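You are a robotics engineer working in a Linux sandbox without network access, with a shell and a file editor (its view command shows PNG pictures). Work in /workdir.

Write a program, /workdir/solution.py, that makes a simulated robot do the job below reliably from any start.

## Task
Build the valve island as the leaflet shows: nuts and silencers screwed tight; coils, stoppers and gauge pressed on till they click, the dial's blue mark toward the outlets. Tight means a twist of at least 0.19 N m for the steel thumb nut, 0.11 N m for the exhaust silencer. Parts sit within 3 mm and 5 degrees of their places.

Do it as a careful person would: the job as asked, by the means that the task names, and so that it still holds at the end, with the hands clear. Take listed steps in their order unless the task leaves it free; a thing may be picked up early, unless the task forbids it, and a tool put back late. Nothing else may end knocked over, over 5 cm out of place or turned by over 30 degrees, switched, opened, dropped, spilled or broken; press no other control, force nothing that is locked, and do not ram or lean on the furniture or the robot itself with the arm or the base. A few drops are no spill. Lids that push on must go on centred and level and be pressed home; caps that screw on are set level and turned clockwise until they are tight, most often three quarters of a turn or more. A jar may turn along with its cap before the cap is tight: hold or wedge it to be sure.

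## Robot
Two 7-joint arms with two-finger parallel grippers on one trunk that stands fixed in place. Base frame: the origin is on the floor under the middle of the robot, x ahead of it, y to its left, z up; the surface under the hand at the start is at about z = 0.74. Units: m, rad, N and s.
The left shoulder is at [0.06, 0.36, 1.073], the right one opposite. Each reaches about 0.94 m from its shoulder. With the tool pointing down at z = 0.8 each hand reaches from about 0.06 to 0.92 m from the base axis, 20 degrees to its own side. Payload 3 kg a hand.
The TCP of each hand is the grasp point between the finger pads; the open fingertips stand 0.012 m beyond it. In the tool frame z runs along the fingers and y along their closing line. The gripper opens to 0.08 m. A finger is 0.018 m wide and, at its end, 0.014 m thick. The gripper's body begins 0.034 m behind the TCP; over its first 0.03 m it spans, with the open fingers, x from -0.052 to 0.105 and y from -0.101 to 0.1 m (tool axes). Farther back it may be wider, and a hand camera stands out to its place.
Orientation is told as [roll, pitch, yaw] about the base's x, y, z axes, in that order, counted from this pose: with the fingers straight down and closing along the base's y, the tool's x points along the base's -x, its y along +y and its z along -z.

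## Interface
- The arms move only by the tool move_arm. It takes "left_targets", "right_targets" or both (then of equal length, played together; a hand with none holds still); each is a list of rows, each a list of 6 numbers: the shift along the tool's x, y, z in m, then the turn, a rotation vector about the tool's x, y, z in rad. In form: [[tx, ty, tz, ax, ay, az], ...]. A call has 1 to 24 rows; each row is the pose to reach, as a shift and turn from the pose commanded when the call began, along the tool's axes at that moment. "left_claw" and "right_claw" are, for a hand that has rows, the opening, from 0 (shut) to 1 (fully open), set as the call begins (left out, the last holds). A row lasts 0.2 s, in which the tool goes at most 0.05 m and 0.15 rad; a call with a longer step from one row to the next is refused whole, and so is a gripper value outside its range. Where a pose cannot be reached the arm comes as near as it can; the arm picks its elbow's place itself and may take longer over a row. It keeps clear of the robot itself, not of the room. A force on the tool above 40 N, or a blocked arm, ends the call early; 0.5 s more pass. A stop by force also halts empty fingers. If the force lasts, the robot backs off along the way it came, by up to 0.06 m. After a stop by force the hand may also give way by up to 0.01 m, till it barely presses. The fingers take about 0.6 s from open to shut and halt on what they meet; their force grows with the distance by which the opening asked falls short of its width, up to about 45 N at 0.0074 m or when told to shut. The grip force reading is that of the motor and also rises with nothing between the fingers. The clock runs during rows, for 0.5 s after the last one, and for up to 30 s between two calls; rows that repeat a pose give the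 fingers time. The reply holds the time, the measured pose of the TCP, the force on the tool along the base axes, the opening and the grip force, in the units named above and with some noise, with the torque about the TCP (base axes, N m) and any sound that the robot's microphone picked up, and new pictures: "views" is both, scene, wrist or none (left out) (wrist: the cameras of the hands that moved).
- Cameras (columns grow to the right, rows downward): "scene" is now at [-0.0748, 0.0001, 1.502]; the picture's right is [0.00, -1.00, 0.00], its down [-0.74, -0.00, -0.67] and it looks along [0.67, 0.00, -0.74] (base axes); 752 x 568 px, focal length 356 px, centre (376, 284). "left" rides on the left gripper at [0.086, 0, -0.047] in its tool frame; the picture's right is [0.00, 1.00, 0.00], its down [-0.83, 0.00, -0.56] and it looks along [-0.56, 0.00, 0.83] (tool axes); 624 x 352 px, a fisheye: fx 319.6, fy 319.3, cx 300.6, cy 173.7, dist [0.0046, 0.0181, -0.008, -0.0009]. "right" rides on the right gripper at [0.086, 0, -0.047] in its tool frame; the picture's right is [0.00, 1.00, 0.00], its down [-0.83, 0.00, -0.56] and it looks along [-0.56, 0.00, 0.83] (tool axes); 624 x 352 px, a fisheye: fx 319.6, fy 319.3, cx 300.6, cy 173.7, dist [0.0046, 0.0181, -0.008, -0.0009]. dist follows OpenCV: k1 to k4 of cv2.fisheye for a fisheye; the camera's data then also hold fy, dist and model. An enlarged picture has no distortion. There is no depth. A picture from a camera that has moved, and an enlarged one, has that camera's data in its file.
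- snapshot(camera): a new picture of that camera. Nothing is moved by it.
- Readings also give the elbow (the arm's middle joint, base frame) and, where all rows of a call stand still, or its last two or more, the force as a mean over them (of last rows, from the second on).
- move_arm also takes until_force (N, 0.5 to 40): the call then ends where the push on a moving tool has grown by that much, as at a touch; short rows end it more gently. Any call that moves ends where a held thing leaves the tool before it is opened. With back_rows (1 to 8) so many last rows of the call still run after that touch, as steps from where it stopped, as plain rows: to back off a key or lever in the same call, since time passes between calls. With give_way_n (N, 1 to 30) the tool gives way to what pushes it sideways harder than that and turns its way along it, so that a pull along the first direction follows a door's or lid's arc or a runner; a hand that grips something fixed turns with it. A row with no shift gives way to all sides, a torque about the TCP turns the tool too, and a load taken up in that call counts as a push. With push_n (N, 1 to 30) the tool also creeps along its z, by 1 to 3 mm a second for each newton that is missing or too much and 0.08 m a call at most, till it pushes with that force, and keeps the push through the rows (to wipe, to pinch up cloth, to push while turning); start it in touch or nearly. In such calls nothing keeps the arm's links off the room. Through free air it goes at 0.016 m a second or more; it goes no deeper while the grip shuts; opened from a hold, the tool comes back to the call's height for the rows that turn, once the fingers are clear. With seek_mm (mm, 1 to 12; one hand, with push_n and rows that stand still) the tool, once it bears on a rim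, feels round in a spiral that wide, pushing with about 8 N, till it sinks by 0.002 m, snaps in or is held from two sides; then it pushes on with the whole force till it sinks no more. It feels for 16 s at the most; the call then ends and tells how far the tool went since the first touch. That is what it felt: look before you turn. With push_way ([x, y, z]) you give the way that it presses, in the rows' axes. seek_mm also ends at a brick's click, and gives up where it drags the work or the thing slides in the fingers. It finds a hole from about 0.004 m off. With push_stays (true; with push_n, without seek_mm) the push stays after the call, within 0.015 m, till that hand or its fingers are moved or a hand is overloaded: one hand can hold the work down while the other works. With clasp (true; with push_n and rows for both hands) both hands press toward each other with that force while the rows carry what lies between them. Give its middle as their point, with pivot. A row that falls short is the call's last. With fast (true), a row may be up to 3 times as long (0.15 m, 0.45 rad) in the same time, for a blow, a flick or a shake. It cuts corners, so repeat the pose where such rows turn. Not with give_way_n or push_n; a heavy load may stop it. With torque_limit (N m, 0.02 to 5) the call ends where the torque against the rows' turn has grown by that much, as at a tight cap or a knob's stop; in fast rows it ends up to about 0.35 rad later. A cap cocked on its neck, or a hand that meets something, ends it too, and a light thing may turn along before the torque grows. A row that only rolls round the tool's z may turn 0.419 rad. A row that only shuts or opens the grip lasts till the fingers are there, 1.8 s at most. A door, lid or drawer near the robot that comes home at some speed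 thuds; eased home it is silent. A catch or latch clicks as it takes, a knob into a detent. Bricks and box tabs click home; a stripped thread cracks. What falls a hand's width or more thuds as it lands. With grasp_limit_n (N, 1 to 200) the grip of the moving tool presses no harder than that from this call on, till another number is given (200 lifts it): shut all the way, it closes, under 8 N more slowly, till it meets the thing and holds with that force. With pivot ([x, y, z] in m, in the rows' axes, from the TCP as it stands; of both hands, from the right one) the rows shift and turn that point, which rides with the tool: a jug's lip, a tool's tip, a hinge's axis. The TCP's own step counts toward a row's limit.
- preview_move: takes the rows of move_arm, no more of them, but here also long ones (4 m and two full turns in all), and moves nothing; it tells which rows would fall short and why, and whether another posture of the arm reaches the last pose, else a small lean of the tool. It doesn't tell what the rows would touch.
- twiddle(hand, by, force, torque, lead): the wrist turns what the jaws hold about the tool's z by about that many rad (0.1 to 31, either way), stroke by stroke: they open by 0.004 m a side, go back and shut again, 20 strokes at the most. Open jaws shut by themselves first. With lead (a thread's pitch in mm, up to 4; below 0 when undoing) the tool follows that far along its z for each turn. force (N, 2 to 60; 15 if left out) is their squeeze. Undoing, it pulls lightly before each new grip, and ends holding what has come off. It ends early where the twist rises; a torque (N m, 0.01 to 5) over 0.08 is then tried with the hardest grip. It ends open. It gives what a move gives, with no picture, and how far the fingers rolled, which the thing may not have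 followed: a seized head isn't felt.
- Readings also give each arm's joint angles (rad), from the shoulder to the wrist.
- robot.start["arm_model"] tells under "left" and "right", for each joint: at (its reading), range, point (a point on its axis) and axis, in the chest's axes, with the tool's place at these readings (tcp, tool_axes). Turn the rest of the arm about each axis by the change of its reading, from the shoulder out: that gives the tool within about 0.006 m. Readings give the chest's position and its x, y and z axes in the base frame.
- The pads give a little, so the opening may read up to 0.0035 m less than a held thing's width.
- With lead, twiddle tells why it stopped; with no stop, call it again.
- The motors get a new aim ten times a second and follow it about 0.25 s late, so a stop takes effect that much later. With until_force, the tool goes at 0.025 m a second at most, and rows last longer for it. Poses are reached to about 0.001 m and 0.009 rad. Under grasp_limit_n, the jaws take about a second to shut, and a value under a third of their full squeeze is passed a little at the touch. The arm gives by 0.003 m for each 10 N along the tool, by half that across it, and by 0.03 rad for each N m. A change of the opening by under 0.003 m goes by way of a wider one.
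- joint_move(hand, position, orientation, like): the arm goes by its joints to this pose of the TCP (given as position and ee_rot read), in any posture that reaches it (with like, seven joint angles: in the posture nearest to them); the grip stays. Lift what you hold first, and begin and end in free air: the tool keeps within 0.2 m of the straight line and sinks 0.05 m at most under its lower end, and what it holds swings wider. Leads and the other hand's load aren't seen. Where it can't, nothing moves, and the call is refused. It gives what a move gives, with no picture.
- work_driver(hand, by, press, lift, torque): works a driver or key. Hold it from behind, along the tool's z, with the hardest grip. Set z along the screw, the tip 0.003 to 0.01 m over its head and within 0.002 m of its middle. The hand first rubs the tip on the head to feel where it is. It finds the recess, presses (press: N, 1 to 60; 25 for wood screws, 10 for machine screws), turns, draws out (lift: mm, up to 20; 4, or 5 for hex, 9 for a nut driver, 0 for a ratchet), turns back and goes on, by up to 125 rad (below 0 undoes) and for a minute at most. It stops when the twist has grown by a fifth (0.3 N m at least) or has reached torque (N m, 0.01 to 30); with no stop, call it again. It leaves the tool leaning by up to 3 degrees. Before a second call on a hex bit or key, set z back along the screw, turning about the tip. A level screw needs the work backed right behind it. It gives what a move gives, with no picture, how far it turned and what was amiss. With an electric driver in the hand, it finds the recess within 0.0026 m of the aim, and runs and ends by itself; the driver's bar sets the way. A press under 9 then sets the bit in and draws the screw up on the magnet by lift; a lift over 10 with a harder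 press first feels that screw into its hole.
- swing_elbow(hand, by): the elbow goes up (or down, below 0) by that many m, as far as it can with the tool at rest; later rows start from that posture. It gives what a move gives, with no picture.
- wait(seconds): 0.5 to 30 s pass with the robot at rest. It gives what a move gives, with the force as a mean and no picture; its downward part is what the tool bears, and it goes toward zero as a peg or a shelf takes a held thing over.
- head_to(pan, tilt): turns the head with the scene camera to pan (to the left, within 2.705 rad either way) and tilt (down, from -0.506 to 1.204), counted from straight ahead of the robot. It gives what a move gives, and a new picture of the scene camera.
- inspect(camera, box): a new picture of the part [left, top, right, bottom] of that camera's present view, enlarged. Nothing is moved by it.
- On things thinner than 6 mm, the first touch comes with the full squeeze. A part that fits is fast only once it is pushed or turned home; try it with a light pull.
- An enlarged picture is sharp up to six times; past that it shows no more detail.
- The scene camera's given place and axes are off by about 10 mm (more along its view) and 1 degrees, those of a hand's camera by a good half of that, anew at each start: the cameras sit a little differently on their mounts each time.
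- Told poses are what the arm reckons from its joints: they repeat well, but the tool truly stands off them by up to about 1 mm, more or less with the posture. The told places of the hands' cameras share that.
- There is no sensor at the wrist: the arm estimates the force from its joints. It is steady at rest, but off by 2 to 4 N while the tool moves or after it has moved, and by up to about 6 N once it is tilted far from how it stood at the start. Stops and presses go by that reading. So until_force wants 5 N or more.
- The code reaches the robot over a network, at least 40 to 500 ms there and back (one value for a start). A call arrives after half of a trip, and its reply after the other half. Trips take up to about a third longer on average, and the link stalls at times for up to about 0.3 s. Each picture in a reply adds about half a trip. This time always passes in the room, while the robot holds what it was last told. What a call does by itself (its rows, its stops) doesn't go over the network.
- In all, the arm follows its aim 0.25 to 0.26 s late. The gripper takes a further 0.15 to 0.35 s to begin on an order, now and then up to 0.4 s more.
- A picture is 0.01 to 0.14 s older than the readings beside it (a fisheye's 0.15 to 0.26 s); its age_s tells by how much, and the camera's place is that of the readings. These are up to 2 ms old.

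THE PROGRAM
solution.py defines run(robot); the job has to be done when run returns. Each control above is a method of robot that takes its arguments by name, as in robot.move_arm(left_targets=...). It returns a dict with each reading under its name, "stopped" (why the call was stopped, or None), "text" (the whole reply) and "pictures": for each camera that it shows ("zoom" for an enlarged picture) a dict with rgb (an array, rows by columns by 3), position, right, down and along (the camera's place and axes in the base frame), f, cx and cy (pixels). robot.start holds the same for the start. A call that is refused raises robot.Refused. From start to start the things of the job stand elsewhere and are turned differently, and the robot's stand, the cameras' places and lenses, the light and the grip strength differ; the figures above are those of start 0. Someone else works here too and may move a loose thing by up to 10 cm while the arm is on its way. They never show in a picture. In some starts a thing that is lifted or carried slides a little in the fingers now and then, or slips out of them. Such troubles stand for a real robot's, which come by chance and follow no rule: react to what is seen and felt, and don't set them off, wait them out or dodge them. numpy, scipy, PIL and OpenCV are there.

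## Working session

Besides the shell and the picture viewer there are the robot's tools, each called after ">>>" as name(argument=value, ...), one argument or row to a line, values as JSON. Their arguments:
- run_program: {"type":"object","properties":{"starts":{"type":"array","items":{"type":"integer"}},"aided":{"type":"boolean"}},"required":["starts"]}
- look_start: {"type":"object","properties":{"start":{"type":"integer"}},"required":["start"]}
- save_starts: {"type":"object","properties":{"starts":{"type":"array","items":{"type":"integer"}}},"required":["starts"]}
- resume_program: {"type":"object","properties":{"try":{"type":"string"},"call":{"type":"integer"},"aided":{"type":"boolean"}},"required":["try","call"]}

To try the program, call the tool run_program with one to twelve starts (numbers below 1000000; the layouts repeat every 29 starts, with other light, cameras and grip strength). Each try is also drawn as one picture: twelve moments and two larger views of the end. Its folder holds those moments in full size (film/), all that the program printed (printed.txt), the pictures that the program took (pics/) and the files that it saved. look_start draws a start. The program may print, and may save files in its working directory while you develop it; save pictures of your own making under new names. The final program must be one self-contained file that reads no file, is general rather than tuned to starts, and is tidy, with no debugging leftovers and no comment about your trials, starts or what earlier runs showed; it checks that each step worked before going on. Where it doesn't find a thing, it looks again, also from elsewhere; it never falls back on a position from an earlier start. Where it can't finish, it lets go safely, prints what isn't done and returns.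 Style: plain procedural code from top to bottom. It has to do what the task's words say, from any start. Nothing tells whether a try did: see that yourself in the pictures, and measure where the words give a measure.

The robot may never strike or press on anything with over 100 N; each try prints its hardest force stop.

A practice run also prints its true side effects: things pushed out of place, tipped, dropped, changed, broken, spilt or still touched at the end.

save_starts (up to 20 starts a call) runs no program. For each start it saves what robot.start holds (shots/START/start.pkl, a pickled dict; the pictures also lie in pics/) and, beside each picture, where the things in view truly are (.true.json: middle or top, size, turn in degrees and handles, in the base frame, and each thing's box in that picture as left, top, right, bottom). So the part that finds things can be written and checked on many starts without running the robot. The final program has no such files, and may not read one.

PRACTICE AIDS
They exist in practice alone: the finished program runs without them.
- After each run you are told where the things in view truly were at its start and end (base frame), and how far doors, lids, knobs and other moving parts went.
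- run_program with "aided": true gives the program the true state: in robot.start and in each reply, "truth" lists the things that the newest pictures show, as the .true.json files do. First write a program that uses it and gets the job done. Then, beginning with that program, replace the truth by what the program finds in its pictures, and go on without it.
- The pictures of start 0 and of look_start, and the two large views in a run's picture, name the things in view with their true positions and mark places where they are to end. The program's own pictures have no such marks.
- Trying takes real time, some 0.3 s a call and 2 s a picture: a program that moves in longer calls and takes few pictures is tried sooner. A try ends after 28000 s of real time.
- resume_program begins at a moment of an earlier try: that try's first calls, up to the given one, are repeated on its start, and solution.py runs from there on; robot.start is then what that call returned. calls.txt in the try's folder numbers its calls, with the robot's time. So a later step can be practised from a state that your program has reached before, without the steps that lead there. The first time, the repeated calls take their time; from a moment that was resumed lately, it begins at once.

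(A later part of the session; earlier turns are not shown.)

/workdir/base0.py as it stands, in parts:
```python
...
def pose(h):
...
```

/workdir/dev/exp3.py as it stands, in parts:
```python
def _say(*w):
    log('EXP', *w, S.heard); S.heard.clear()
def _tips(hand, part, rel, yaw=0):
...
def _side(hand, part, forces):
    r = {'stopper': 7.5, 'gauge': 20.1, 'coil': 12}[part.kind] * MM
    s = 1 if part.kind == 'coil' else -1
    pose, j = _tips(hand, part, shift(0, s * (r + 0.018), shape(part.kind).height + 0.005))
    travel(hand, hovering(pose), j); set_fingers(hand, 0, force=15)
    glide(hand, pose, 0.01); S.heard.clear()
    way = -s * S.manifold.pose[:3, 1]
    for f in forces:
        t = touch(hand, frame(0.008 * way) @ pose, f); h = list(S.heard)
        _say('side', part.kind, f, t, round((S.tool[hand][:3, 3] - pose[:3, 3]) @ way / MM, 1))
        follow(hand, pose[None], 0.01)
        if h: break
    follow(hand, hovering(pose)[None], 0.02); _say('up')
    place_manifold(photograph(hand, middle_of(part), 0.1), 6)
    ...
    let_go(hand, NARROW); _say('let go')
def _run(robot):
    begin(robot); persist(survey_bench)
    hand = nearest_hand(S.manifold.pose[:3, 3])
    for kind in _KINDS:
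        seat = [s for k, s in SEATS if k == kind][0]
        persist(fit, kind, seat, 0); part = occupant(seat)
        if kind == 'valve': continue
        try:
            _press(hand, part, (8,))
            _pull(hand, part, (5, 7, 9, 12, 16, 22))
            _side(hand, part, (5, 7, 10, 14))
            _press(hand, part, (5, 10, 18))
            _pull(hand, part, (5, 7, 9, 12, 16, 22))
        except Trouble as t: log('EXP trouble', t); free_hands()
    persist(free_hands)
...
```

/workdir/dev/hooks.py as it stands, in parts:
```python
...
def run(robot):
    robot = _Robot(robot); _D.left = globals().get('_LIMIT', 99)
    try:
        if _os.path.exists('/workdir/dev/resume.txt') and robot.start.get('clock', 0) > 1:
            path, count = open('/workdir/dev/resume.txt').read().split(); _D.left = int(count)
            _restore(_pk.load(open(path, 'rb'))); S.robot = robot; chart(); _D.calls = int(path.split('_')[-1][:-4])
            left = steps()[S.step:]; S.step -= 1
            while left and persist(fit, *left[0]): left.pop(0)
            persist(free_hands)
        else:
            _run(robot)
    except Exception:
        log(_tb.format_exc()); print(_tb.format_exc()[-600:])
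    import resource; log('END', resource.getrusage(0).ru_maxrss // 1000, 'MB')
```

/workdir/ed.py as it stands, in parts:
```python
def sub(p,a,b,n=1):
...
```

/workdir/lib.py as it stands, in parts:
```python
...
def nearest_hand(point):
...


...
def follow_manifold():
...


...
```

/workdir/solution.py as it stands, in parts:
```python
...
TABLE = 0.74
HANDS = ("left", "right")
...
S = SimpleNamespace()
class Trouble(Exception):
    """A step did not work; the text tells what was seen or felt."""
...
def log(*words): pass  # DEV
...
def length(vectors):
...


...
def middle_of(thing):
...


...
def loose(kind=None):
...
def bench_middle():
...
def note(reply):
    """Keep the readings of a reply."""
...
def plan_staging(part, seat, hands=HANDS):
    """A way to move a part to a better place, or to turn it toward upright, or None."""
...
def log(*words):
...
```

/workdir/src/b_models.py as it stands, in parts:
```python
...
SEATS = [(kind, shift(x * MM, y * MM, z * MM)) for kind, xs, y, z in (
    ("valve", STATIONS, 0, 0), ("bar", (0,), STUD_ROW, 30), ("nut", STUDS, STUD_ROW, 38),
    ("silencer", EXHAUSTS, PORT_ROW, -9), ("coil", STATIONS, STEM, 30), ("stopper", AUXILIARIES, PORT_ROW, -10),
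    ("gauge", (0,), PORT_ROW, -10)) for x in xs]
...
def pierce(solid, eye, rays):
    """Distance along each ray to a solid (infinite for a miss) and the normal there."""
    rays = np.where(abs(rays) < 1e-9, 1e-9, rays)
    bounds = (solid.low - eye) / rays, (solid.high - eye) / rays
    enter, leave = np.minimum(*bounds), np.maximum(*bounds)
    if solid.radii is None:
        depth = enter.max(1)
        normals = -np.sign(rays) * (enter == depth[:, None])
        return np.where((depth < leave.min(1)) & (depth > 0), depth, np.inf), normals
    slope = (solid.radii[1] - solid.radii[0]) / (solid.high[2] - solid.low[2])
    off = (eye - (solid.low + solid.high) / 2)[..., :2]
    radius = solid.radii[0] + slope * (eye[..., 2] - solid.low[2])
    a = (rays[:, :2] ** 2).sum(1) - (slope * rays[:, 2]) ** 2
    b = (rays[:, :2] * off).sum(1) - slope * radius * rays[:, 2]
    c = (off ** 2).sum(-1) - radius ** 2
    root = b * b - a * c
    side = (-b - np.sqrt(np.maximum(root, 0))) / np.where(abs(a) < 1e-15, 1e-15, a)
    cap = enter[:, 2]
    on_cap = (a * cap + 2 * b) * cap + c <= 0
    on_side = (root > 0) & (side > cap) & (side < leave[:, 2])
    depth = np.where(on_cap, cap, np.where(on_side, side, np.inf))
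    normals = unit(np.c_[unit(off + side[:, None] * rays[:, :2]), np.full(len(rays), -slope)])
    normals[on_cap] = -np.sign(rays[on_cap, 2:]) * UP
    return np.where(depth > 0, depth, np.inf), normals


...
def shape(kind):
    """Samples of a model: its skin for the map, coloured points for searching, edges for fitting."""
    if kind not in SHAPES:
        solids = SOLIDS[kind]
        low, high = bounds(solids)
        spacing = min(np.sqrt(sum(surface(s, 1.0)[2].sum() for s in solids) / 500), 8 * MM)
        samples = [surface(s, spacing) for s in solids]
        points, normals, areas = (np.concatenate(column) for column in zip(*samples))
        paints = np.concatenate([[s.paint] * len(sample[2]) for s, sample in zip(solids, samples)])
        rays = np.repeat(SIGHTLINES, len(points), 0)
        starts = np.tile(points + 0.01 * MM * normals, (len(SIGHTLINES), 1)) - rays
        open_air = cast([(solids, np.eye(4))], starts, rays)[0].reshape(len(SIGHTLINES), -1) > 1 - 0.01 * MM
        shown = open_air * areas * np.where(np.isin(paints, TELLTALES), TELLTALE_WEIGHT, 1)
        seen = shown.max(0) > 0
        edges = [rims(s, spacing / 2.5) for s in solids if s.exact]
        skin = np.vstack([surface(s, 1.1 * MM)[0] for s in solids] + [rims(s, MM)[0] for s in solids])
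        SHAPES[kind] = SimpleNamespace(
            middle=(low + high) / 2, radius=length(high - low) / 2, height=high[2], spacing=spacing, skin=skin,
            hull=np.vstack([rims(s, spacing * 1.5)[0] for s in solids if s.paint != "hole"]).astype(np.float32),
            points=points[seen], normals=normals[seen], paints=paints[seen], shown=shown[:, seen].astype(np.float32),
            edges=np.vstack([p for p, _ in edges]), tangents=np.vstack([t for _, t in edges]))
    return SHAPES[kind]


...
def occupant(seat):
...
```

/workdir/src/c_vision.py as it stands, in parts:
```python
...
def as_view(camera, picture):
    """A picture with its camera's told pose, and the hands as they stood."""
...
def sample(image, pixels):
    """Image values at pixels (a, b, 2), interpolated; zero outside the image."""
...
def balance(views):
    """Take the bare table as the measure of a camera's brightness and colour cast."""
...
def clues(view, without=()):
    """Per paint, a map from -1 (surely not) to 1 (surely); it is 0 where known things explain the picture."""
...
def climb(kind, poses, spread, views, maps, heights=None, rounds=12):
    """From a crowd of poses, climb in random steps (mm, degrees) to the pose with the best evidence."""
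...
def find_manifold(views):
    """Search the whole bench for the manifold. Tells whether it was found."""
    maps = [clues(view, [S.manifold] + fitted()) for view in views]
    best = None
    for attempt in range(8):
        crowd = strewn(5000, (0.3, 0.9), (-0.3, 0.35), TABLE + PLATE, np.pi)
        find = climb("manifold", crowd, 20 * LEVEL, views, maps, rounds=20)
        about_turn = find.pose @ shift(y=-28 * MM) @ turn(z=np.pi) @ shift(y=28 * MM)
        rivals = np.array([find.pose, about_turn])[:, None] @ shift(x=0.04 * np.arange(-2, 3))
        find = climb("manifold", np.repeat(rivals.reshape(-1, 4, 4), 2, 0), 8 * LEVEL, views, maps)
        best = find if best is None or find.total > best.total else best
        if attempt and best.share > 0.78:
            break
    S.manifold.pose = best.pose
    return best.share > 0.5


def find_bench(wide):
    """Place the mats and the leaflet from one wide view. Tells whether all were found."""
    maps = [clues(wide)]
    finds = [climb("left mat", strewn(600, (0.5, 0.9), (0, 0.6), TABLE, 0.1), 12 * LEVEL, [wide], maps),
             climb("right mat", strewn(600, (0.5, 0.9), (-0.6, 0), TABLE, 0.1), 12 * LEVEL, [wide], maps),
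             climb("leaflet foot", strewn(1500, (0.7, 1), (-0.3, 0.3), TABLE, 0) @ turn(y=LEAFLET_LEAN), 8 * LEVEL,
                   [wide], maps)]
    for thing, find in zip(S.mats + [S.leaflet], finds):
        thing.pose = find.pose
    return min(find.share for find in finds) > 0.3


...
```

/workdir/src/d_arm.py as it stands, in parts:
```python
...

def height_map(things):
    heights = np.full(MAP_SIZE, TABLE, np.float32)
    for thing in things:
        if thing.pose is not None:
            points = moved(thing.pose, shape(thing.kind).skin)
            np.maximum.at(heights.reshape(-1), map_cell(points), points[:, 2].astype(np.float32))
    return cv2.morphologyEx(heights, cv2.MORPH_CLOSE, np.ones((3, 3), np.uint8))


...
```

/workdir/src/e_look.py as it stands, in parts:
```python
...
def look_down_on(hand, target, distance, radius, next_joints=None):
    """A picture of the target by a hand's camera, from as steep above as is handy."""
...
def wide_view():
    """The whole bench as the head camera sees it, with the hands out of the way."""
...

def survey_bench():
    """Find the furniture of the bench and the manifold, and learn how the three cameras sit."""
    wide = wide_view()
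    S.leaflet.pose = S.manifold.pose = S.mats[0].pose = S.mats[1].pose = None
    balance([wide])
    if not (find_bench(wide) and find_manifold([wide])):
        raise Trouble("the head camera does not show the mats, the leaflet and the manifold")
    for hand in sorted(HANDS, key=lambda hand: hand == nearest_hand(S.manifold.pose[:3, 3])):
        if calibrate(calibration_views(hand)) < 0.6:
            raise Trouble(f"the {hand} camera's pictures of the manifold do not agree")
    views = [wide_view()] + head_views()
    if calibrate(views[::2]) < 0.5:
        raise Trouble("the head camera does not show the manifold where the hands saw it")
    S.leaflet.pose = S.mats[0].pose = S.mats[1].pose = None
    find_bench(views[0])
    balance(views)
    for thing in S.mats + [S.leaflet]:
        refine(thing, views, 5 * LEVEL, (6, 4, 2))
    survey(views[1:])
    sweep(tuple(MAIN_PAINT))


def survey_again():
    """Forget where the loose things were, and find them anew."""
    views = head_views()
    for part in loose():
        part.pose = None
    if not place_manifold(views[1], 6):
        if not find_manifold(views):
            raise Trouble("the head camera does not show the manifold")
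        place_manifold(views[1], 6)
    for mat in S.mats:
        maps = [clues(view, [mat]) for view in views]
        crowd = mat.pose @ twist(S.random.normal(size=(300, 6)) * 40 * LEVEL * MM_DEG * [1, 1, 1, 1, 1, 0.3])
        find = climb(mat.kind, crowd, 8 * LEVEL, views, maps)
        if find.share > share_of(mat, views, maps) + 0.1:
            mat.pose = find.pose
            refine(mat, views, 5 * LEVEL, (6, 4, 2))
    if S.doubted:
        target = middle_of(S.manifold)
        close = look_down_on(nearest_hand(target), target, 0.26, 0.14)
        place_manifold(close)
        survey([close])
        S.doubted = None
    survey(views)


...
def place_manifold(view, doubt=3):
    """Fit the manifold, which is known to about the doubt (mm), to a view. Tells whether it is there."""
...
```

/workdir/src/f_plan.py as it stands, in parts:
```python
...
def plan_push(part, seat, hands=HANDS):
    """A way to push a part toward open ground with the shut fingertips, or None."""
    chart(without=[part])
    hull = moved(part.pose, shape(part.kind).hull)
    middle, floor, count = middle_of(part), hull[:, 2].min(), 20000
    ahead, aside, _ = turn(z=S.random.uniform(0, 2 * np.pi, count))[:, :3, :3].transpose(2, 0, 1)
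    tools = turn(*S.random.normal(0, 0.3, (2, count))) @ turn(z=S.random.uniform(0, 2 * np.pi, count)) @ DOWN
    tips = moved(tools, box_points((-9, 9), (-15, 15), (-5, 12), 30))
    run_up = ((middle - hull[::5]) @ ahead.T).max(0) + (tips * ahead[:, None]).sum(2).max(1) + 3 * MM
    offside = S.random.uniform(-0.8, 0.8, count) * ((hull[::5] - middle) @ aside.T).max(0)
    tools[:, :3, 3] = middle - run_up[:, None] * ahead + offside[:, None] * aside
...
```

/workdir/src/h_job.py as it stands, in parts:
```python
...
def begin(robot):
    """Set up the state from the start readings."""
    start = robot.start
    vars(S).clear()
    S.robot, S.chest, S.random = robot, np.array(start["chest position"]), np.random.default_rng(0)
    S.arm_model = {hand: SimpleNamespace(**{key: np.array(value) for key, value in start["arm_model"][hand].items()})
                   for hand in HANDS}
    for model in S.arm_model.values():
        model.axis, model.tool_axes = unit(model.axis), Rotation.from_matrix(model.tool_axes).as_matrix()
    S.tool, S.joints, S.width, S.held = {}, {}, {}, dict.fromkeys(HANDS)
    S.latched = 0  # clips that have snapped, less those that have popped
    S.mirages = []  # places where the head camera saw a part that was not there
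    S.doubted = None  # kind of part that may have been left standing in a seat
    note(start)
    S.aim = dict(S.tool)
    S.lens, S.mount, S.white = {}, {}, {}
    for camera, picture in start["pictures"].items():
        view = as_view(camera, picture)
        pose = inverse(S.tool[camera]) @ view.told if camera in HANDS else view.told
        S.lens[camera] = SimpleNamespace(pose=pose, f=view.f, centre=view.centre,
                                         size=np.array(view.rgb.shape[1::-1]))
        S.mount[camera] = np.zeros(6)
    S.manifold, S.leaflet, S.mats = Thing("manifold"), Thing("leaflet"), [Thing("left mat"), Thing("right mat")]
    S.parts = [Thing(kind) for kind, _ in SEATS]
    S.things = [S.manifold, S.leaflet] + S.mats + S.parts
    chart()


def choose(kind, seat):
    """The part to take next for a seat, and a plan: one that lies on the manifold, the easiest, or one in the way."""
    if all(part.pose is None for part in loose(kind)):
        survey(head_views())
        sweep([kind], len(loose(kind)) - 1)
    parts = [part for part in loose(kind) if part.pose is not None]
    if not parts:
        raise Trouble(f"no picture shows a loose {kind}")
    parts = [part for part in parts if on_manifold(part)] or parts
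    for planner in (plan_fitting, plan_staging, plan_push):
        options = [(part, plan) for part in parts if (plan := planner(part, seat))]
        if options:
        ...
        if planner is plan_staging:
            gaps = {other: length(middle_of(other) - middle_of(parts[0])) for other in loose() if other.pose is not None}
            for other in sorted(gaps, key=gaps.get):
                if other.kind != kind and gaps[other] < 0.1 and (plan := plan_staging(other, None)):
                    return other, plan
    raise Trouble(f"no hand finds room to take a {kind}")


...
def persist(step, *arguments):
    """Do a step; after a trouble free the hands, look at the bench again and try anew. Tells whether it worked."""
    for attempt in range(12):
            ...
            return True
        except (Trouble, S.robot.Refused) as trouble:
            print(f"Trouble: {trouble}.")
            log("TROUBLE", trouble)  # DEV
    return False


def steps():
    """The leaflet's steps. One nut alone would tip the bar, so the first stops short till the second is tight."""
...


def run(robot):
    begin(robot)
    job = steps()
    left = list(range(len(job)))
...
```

```bash
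cd /workdir; cat > e1.py <<'EOF'
from ed import *
sub('src/e_look.py','''def survey_bench():
    """Find the furniture of the bench and the manifold, and learn how the three cameras sit."""
    wide = wide_view()
    S.leaflet.pose = S.manifold.pose = S.mats[0].pose = S.mats[1].pose = None
    balance([wide])
    if not (find_bench(wide) and find_manifold([wide])):
        raise Trouble("the head camera does not show the mats, the leaflet and the manifold")
''','''def turn_head():
    """Let the head camera look another way, a little off its first."""
    pan, nod = S.robot.start["head pan, tilt"] + S.random.uniform(-0.12, 0.12, 2)
    reply = note(S.robot.head_to(pan=pan, tilt=nod))
    S.lens["scene"].pose = as_view("scene", reply["pictures"]["scene"]).told


def search_manifold(views):
    """Find the manifold in the head camera's views, or else with each hand's camera."""
    if find_manifold(views):
        return
    for hand, aside in zip(HANDS, (0.12, -0.12)):
        view = look_down_on(hand, np.r_[bench_middle() + [-0.08, aside], TABLE], 0.42, 0.25)
        if hand not in S.white:
            balance([view])
        if find_manifold([view]):
            return
    raise Trouble("no camera shows the manifold")


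def survey_bench():
    """Find the furniture of the bench and the manifold, and learn how the three cameras sit."""
    wide = wide_view()
    S.leaflet.pose = S.manifold.pose = S.mats[0].pose = S.mats[1].pose = None
    balance([wide])
    if not find_bench(wide):
        turn_head()
        raise Trouble("the head camera does not show the mats and the leaflet")
    search_manifold([wide])
''')
sub('src/e_look.py','''        if not find_manifold(views):
            raise Trouble("the head camera does not show the manifold")
        place_manifold(views[1], 6)
''','''        search_manifold(views)
        place_manifold(views[1], 6)
''')
sub('src/c_vision.py','''    S.manifold.pose = best.pose
    return best.share > 0.5
''','''    if best.share > 0.5:
        S.manifold.pose = best.pose
    return best.share > 0.5
''')
sub('src/c_vision.py','''    for thing, find in zip(S.mats + [S.leaflet], finds):
        thing.pose = find.pose
    return min(find.share for find in finds) > 0.3
''','''    if min(find.share for find in finds) < 0.3:
        return False
    for thing, find in zip(S.mats + [S.leaflet], finds):
        thing.pose = find.pose
    return True
''')
sub('src/e_look.py','''    S.leaflet.pose = S.mats[0].pose = S.mats[1].pose = None
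    find_bench(views[0])
''','''    find_bench(views[0])
''')
sub('src/c_vision.py','''    maps = [clues(wide)]
    finds = [climb("left mat"''','''    maps = [clues(wide, S.mats + [S.leaflet])]
    finds = [climb("left mat"''')
sub('src/h_job.py','''        except (Trouble, S.robot.Refused) as trouble:''','''        except (Trouble, S.robot.Refused, ValueError, cv2.error) as trouble:''')
sub('src/h_job.py','''            log("TROUBLE", trouble)  # DEV''','''            log("TROUBLE", trouble, "" if isinstance(trouble, Trouble) else __import__("traceback").format_exc())  # DEV''')
sub('src/h_job.py','''            gaps = {other: length(middle_of(other) - middle_of(parts[0])) for other in loose() if other.pose is not None}
            for other in sorted(gaps, key=gaps.get):
                if other.kind != kind and gaps[other] < 0.1 and (plan := plan_staging(other, None)):
''','''            others = [other for other in loose() if other.pose is not None and other.kind != kind]
            gaps = {other: length(middle_of(other) - middle_of(parts[0])) for other in others}
            for other in sorted(others, key=gaps.get):
                if gaps[other] < 0.1 and (plan := plan_staging(other, None)):
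''')
EOF
python3 e1.py; rm e1.py; python3 build.py; awk 'length>120{print FILENAME": "FNR": "length}' solution.py; cat > lint.py <<'EOF'
import ast,re,collections
src=open('/workdir/solution.py').read(); t=ast.parse(src)
use=collections.Counter(n.id for n in ast.walk(t) if isinstance(n,ast.Name) and isinstance(n.ctx,ast.Load))
top=[]
for n in t.body:
    if isinstance(n,(ast.FunctionDef,ast.ClassDef)): top.append(n.name)
    elif isinstance(n,ast.Assign): top+=[m.id for x in n.targets for m in ast.walk(x) if isinstance(m,ast.Name)]
    elif isinstance(n,(ast.Import,ast.ImportFrom)): top+=[a.asname or a.name for a in n.names]
print('unused top',[x for x in top if not use[x]],'dups',[x for x,c in collections.Counter(top).items() if c>1])
import builtins
for f in [n for n in t.body if isinstance(n,ast.FunctionDef)]:
    st={n.id for n in ast.walk(f) if isinstance(n,ast.Name) and isinstance(n.ctx,ast.Store)}|{a.arg for a in ast.walk(f) if isinstance(a,ast.arg)}|{n.name for n in ast.walk(f) if isinstance(n,(ast.FunctionDef,ast.ExceptHandler)) and n is not f and n.name}
    ld={n.id for n in ast.walk(f) if isinstance(n,ast.Name) and isinstance(n.ctx,ast.Load)}
    if st-ld-{'_'}: print(f.name,'unused',st-ld-{'_'})
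    if ld-st-set(top)-set(dir(builtins)): print(f.name,'undefined',ld-st-set(top)-set(dir(builtins)))
    if st&set(top): print(f.name,'shadows',st&set(top))
print('no docstring:',[f.name for f in t.body if isinstance(f,ast.FunctionDef) and not ast.get_docstring(f) and f.end_lineno-f.lineno>4])
print(len(src.splitlines()),'lines')
EOF
python3 lint.py; grep -n "open(\|pickle\|log(" solution.py | grep -v np.log
```

```text
unused top ['run'] dups []
pierce shadows {'bounds'}
shape shadows {'sample'}
climb shadows {'steps'}
measure_edges shadows {'steps'}
guesses shadows {'play', 'steps'}
postures shadows {'roll', 'swing'}
rows_along shadows {'steps'}
locate shadows {'play'}
plan_push unused {'seat'}
in_seat shadows {'play'}
no docstring: ['height_map', 'run']
2284 lines
```

```bash
cd /workdir; sed -i -E 's/\bplay\(hand/play_rows(hand/g; s/\broll\(hand/roll_tool(hand/g; s/\bswing\(hand/swing_arm(hand/g; s/def steps\(\)/def job_steps()/; s/job = steps\(\)/job = job_steps()/' src/*.py; sed -i 's/steps()\[S.step/job_steps()[S.step/' dev/hooks.py
cat > e1.py <<'EOF'
from ed import *
sub('src/b_models.py','''    bounds = (solid.low - eye) / rays, (solid.high - eye) / rays
    enter, leave = np.minimum(*bounds), np.maximum(*bounds)
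''','''    planes = (solid.low - eye) / rays, (solid.high - eye) / rays
    enter, leave = np.minimum(*planes), np.maximum(*planes)
''')
sub('src/b_models.py','''[[s.paint] * len(sample[2]) for s, sample in zip(solids, samples)]''','''[[s.paint] * len(patch[2]) for s, patch in zip(solids, samples)]''')
sub('src/d_arm.py','''def height_map(things):
''','''def height_map(things):
    """How high the table, or the topmost of these things, stands in each map cell."""
''')
sub('src/h_job.py','''def run(robot):
''','''def run(robot):
    """Survey the bench, then do the steps in their order; one whose part has come off is done again."""
''')
sub('src/f_plan.py','''    """A way to push a part toward open ground with the shut fingertips, or None."""
''','''    """A way to push a part toward open ground with the shut fingertips, whatever its seat; or None."""
''')
EOF
python3 e1.py; rm e1.py; python3 build.py; python3 lint.py
cat > dev/exp4.py <<'EOF'
exec(open('/workdir/dev/exp3.py').read().split('def _run(')[0].replace('S.heard.clear()', 'pass').replace('list(S.heard)', 'S.latched < 7').replace('S.heard', 'S.latched'))
_ME = int(_os.getcwd().split('start')[-1])
if _ME in _FORCED:
    def _once(f):
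        n = [0]
        def g(*a):
            n[0] += 1
            return f(*a) if n[0] > 1 else False
        return g
    find_bench, find_manifold = _once(find_bench), _once(find_manifold)
    _job = _run
    def _run(robot):
        _job(robot)
        _say('done')
        _side(nearest_hand(S.manifold.pose[:3, 3]), occupant(SEATS[13][1]), (5, 7, 10))
        follow_manifold(); _say('pushed'); persist(secure_clips); _say('secured')
        S.latched -= 1; persist(secure_clips); _say('all pressed'); persist(free_hands)
EOF
sed -i '1i _FORCED = (42, 44)' dev/exp4.py; python3 build.py hooks exp4; cp -r src /tmp/src_020
```

```text
unused top ['run'] dups []
plan_push unused {'seat'}
no docstring: []
2286 lines
```

>>> run_program(
  starts=[47,42,43,44,41,31],
)

```text
start 47: the program ran to its end; ended at 1466 s after 647 calls; force stops 0; side effects: none; picture: runs/020_start47/film.png
truly, at the start (base frame, m): valve manifold middle [0.677, 0.05, 0.778], turned -90.0 degrees; solenoid valve middle [0.688, 0.452, 0.771], turned -144.0 degrees; solenoid valve middle [0.946, 0.334, 0.763], turned 149.0 degrees; solenoid valve middle [0.777, 0.266, 0.771], turned -133.0 degrees; solenoid valve middle [0.87, 0.347, 0.763], turned 139.0 degrees; clamp bar middle [0.605, 0.297, 0.752], turned -104.0 degrees; valve coil middle [0.539, 0.251, 0.76], turned 149.0 degrees; valve coil middle [0.568, 0.135, 0.752], turned 65.0 degrees; valve coil middle [0.798, 0.48, 0.752], turned -174.0 degrees; valve coil middle [0.733, 0.358, 0.76], turned -114.0 degrees; steel thumb nut middle [0.884, -0.218, 0.752], turned 101.0 degrees; exhaust silencer middle [0.795, 0.092, 0.76], turned -128.0 degrees; blanking stopper middle [0.773, 0.001, 0.753], turned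 136.0 degrees; steel thumb nut middle [0.846, -0.35, 0.752], turned 171.0 degrees; exhaust silencer middle [0.802, -0.049, 0.76], turned 132.0 degrees; blanking stopper middle [0.579, -0.086, 0.753], turned -175.0 degrees
truly, at the end (base frame, m): valve manifold middle [0.675, 0.051, 0.778], turned -91.0 degrees; solenoid valve middle [0.708, 0.11, 0.789], turned -90.0 degrees; solenoid valve middle [0.707, -0.01, 0.789], turned -90.0 degrees; solenoid valve middle [0.707, 0.071, 0.789], turned -91.0 degrees; solenoid valve middle [0.707, 0.031, 0.789], turned -91.0 degrees; clamp bar middle [0.694, 0.051, 0.8], turned -91.0 degrees; valve coil middle [0.721, 0.071, 0.809], turned 65.0 degrees; valve coil middle [0.722, 0.11, 0.809], turned 107.0 degrees; valve coil middle [0.721, -0.01, 0.809], turned -160.0 degrees; valve coil middle [0.721, 0.031, 0.809], turned 111.0 degrees; steel thumb nut middle [0.692, -0.051, 0.816], turned -160.0 degrees; exhaust silencer middle [0.642, 0.146, 0.777], turned 55.0 degrees; blanking stopper middle [0.64, 0.003, 0.769], turned 147.0 degrees; steel thumb nut middle [0.694, 0.153, 0.816], turned -4.0 degrees; exhaust silencer middle [0.64, -0.044, 0.777], turned 77.0 degrees; blanking stopper middle [0.641, 0.099, 0.769], turned -80.0 degrees
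The valve island is built.

start 42: the program ran to its end; ended at 1603 s after 687 calls; force stops 0; side effects: none; picture: runs/020_start42/film.png
truly, at the start (base frame, m): valve manifold middle [0.657, 0.029, 0.778], turned -22.0 degrees; solenoid valve middle [0.525, 0.299, 0.77], turned 98.0 degrees; solenoid valve middle [0.445, 0.206, 0.763], turned -20.0 degrees; solenoid valve middle [0.83, 0.299, 0.768], turned 113.0 degrees; solenoid valve middle [0.587, 0.503, 0.763], turned 67.0 degrees; clamp bar middle [0.605, 0.302, 0.752], turned -79.0 degrees; valve coil middle [0.493, 0.409, 0.752], turned 127.0 degrees; valve coil middle [0.696, 0.226, 0.76], turned 34.0 degrees; valve coil middle [0.747, 0.495, 0.752], turned -90.0 degrees; valve coil middle [0.689, 0.497, 0.752], turned -4.0 degrees; steel thumb nut middle [0.582, -0.127, 0.76], turned -176.0 degrees; exhaust silencer middle [0.522, -0.297, 0.768], turned -76.0 degrees; blanking stopper middle [0.918, -0.276, 0.753], turned -84.0 degrees; steel thumb nut middle [0.536, -0.135, 0.76], turned -99.0 degrees; exhaust silencer middle [0.472, -0.196, 0.751], turned 8.0 degrees; blanking stopper middle [0.74, -0.157, 0.761], turned -174.0 degrees
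truly, at the end (base frame, m): valve manifold middle [0.656, 0.028, 0.778], turned -23.0 degrees; solenoid valve middle [0.687, 0.049, 0.789], turned -23.0 degrees; solenoid valve middle [0.65, 0.065, 0.789], turned -23.0 degrees; solenoid valve middle [0.723, 0.034, 0.789], turned -23.0 degrees; solenoid valve middle [0.613, 0.081, 0.789], turned -23.0 degrees; clamp bar middle [0.662, 0.045, 0.8], turned -23.0 degrees; valve coil middle [0.655, 0.078, 0.809], turned -64.0 degrees; valve coil middle [0.619, 0.094, 0.809], turned 79.0 degrees; valve coil middle [0.729, 0.047, 0.809], turned 173.0 degrees; valve coil middle [0.692, 0.062, 0.809], turned 153.0 degrees; steel thumb nut middle [0.756, 0.005, 0.816], turned -161.0 degrees; exhaust silencer middle [0.555, 0.034, 0.777], turned 85.0 degrees; blanking stopper middle [0.686, -0.022, 0.769], turned 176.0 degrees; steel thumb nut middle [0.569, 0.084, 0.816], turned 13.0 degrees; exhaust silencer middle [0.73, -0.041, 0.777], turned 16.0 degrees; blanking stopper middle [0.598, 0.015, 0.769], turned 153.0 degrees
Trouble: the head camera does not show the mats and the leaflet.
The valve island is built.

start 43: the program ran to its end; ended at 1299 s after 601 calls; force stops 0; side effects: none; picture: runs/020_start43/film.png
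truly, at the start (base frame, m): valve manifold middle [0.683, -0.121, 0.778], turned -90.0 degrees; solenoid valve middle [0.86, 0.174, 0.763], turned 88.0 degrees; solenoid valve middle [0.602, 0.149, 0.771], turned -171.0 degrees; solenoid valve middle [0.592, 0.372, 0.763], turned 168.0 degrees; solenoid valve middle [0.724, 0.071, 0.771], turned 75.0 degrees; clamp bar middle [0.499, 0.08, 0.75], turned 8.0 degrees; valve coil middle [0.576, 0.218, 0.76], turned 111.0 degrees; valve coil middle [0.68, 0.129, 0.76], turned -106.0 degrees; valve coil middle [0.541, 0.276, 0.76], turned 23.0 degrees; valve coil middle [0.574, -0.053, 0.752], turned -52.0 degrees; steel thumb nut middle [0.698, -0.331, 0.76], turned -146.0 degrees; exhaust silencer middle [0.517, -0.051, 0.76], turned 10.0 degrees; blanking stopper middle [0.548, -0.375, 0.761], turned -33.0 degrees; steel thumb nut middle [0.768, -0.273, 0.76], turned -3.0 degrees; exhaust silencer middle [0.807, -0.322, 0.768], turned 20.0 degrees; blanking stopper middle [0.61, -0.27, 0.761], turned 136.0 degrees
truly, at the end (base frame, m): valve manifold middle [0.682, -0.12, 0.778], turned -91.0 degrees; solenoid valve middle [0.712, -0.181, 0.789], turned -91.0 degrees; solenoid valve middle [0.714, -0.1, 0.789], turned -91.0 degrees; solenoid valve middle [0.715, -0.061, 0.789], turned -91.0 degrees; solenoid valve middle [0.713, -0.14, 0.789], turned -91.0 degrees; clamp bar middle [0.7, -0.12, 0.8], turned -91.0 degrees; valve coil middle [0.727, -0.141, 0.809], turned 37.0 degrees; valve coil middle [0.728, -0.101, 0.809], turned 172.0 degrees; valve coil middle [0.726, -0.181, 0.809], turned -176.0 degrees; valve coil middle [0.729, -0.061, 0.809], turned -124.0 degrees; steel thumb nut middle [0.702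, -0.018, 0.816], turned 169.0 degrees; exhaust silencer middle [0.65, -0.024, 0.777], turned 53.0 degrees; blanking stopper middle [0.646, -0.167, 0.769], turned 47.0 degrees; steel thumb nut middle [0.697, -0.222, 0.816], turned -51.0 degrees; exhaust silencer middle [0.645, -0.214, 0.777], turned 151.0 degrees; blanking stopper middle [0.649, -0.071, 0.769], turned -96.0 degrees
Trouble: the valve has left the fingers.
The valve island is built.

start 44: the program ran to its end; ended at 1940 s after 836 calls; force stops 2, the hardest at 40 N; side effects: none; picture: runs/020_start44/film.png
truly, at the start (base frame, m): valve manifold middle [0.478, -0.025, 0.778], turned 176.0 degrees; solenoid valve middle [0.787, 0.427, 0.768], turned 36.0 degrees; solenoid valve middle [0.875, 0.313, 0.763], turned -30.0 degrees; solenoid valve middle [0.699, -0.066, 0.763], turned 53.0 degrees; solenoid valve middle [0.601, 0.215, 0.771], turned -70.0 degrees; clamp bar middle [0.54, 0.329, 0.752], turned 30.0 degrees; valve coil middle [0.533, 0.178, 0.76], turned -104.0 degrees; valve coil middle [0.66, 0.105, 0.752], turned -23.0 degrees; valve coil middle [0.651, 0.012, 0.752], turned 169.0 degrees; valve coil middle [0.553, 0.103, 0.752], turned -130.0 degrees; steel thumb nut middle [0.674, -0.143, 0.752], turned 95.0 degrees; exhaust silencer middle [0.738, -0.139, 0.76], turned 128.0 degrees; blanking stopper middle [0.737, 0.092, 0.753], turned -146.0 degrees; steel thumb nut middle [0.845, -0.299, 0.752], turned -102.0 degrees; exhaust silencer middle [0.611, -0.408, 0.768], turned 68.0 degrees; blanking stopper middle [0.791, -0.08, 0.753], turned -98.0 degrees
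truly, at the end (base frame, m): valve manifold middle [0.477, -0.027, 0.778], turned 176.0 degrees; solenoid valve middle [0.454, -0.057, 0.789], turned 176.0 degrees; solenoid valve middle [0.415, -0.054, 0.789], turned 175.0 degrees; solenoid valve middle [0.534, -0.063, 0.789], turned 175.0 degrees; solenoid valve middle [0.494, -0.06, 0.789], turned 175.0 degrees; clamp bar middle [0.476, -0.045, 0.8], turned -5.0 degrees; valve coil middle [0.493, -0.074, 0.809], turned 132.0 degrees; valve coil middle [0.453, -0.07, 0.809], turned -54.0 degrees; valve coil middle [0.533, -0.077, 0.809], turned 84.0 degrees; valve coil middle [0.414, -0.068, 0.809], turned -99.0 degrees; steel thumb nut middle [0.577, -0.052, 0.817], turned 33.0 degrees; exhaust silencer middle [0.574, 0.0, 0.777], turned 118.0 degrees; blanking stopper middle [0.527, 0.004, 0.769], turned 30.0 degrees; steel thumb nut middle [0.374, -0.037, 0.816], turned -19.0 degrees; exhaust silencer middle [0.385, 0.015, 0.777], turned 75.0 degrees; blanking stopper middle [0.432, 0.011, 0.769], turned -51.0 degrees
Trouble: the head camera does not show the mats and the leaflet.
Trouble: the valve has left the fingers.
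Trouble: the picture does not show how the nut sits in the fingers.
Trouble: the right hand was stopped in a turn (stopped in row 8 (right hand): the force on the tool passed its limit at 40 N (the readings are from after the stop); the commanded pose is now the measured one).
Trouble: the picture does not show how the silencer sits in the fingers.
Trouble: the stopper has left the fingers.
Trouble: the stopper is not where it was a moment ago.
Trouble: the stopper met no ground where it was to be set down.
The valve island is built.

start 41: the program ran to its end; ended at 1714 s after 664 calls; force stops 0; side effects: none; picture: runs/020_start41/film.png
truly, at the start (base frame, m): valve manifold middle [0.728, 0.1, 0.778], turned -90.0 degrees; solenoid valve middle [0.621, 0.312, 0.771], turned -114.0 degrees; solenoid valve middle [0.785, 0.42, 0.771], turned 2.0 degrees; solenoid valve middle [0.895, 0.488, 0.767], turned -104.0 degrees; solenoid valve middle [0.706, 0.256, 0.763], turned 89.0 degrees; clamp bar middle [0.844, 0.566, 0.744], turned 172.0 degrees; valve coil middle [0.594, 0.204, 0.752], turned -112.0 degrees; valve coil middle [0.728, 0.458, 0.76], turned -87.0 degrees; valve coil middle [0.632, 0.538, 0.752], turned -3.0 degrees; valve coil middle [0.644, 0.44, 0.76], turned -142.0 degrees; steel thumb nut middle [0.624, 0.08, 0.752], turned -43.0 degrees; exhaust silencer middle [0.652, -0.083, 0.768], turned 86.0 degrees; blanking stopper middle [0.567, -0.119, 0.753], turned -155.0 degrees; steel thumb nut middle [0.595, -0.202, 0.76], turned 25.0 degrees; exhaust silencer middle [0.864, -0.144, 0.768], turned -126.0 degrees; blanking stopper middle [0.703, -0.282, 0.761], turned 116.0 degrees
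truly, at the end (base frame, m): valve manifold middle [0.725, 0.1, 0.778], turned -90.0 degrees; solenoid valve middle [0.757, 0.12, 0.789], turned -90.0 degrees; solenoid valve middle [0.757, 0.16, 0.789], turned -90.0 degrees; solenoid valve middle [0.756, 0.04, 0.789], turned -91.0 degrees; solenoid valve middle [0.756, 0.08, 0.789], turned -91.0 degrees; clamp bar middle [0.743, 0.101, 0.8], turned 90.0 degrees; valve coil middle [0.771, 0.12, 0.809], turned 146.0 degrees; valve coil middle [0.77, 0.08, 0.809], turned -64.0 degrees; valve coil middle [0.77, 0.04, 0.809], turned -168.0 degrees; valve coil middle [0.771, 0.16, 0.809], turned -108.0 degrees; steel thumb nut middle [0.743, 0.202, 0.816], turned 78.0 degrees; exhaust silencer middle [0.691, 0.196, 0.777], turned 65.0 degrees; blanking stopper middle [0.691, 0.149, 0.769], turned -61.0 degrees; steel thumb nut middle [0.742, -0.002, 0.816], turned -12.0 degrees; exhaust silencer middle [0.69, 0.006, 0.777], turned -112.0 degrees; blanking stopper middle [0.69, 0.053, 0.769], turned -88.0 degrees
Trouble: the bar is not where it was a moment ago.
The valve island is built.

start 31: the program ran to its end; ended at 1450 s after 632 calls; force stops 0; side effects: none; picture: runs/020_start31/film.png
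truly, at the start (base frame, m): valve manifold middle [0.72, -0.068, 0.778], turned -92.0 degrees; solenoid valve middle [0.775, 0.227, 0.771], turned -177.0 degrees; solenoid valve middle [0.65, 0.412, 0.763], turned -147.0 degrees; solenoid valve middle [0.596, 0.015, 0.763], turned 149.0 degrees; solenoid valve middle [0.917, 0.4, 0.763], turned 57.0 degrees; clamp bar middle [0.628, 0.156, 0.752], turned 8.0 degrees; valve coil middle [0.803, 0.165, 0.76], turned 103.0 degrees; valve coil middle [0.825, 0.257, 0.76], turned -151.0 degrees; valve coil middle [0.614, 0.081, 0.752], turned -121.0 degrees; valve coil middle [0.876, 0.25, 0.756], turned -124.0 degrees; steel thumb nut middle [0.616, -0.243, 0.76], turned 115.0 degrees; exhaust silencer middle [0.566, -0.183, 0.76], turned 57.0 degrees; blanking stopper middle [0.506, -0.134, 0.753], turned 180.0 degrees; steel thumb nut middle [0.94, -0.434, 0.752], turned 45.0 degrees; exhaust silencer middle [0.829, -0.117, 0.76], turned -145.0 degrees; blanking stopper middle [0.847, -0.391, 0.761], turned 121.0 degrees
truly, at the end (base frame, m): valve manifold middle [0.716, -0.068, 0.778], turned -93.0 degrees; solenoid valve middle [0.747, -0.089, 0.789], turned -93.0 degrees; solenoid valve middle [0.751, -0.009, 0.789], turned -92.0 degrees; solenoid valve middle [0.748, -0.049, 0.789], turned -93.0 degrees; solenoid valve middle [0.744, -0.129, 0.789], turned -93.0 degrees; clamp bar middle [0.734, -0.068, 0.8], turned -93.0 degrees; valve coil middle [0.761, -0.09, 0.809], turned 75.0 degrees; valve coil middle [0.762, -0.05, 0.809], turned 177.0 degrees; valve coil middle [0.765, -0.01, 0.809], turned 144.0 degrees; valve coil middle [0.758, -0.13, 0.809], turned -142.0 degrees; steel thumb nut middle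 [0.739, 0.033, 0.816], turned -133.0 degrees; exhaust silencer middle [0.686, 0.029, 0.777], turned 164.0 degrees; blanking stopper middle [0.684, -0.018, 0.769], turned -85.0 degrees; steel thumb nut middle [0.728, -0.17, 0.816], turned -23.0 degrees; exhaust silencer middle [0.676, -0.161, 0.777], turned -167.0 degrees; blanking stopper middle [0.679, -0.114, 0.769], turned 75.0 degrees
Trouble: the coil is not where it was a moment ago.
The valve island is built.
```

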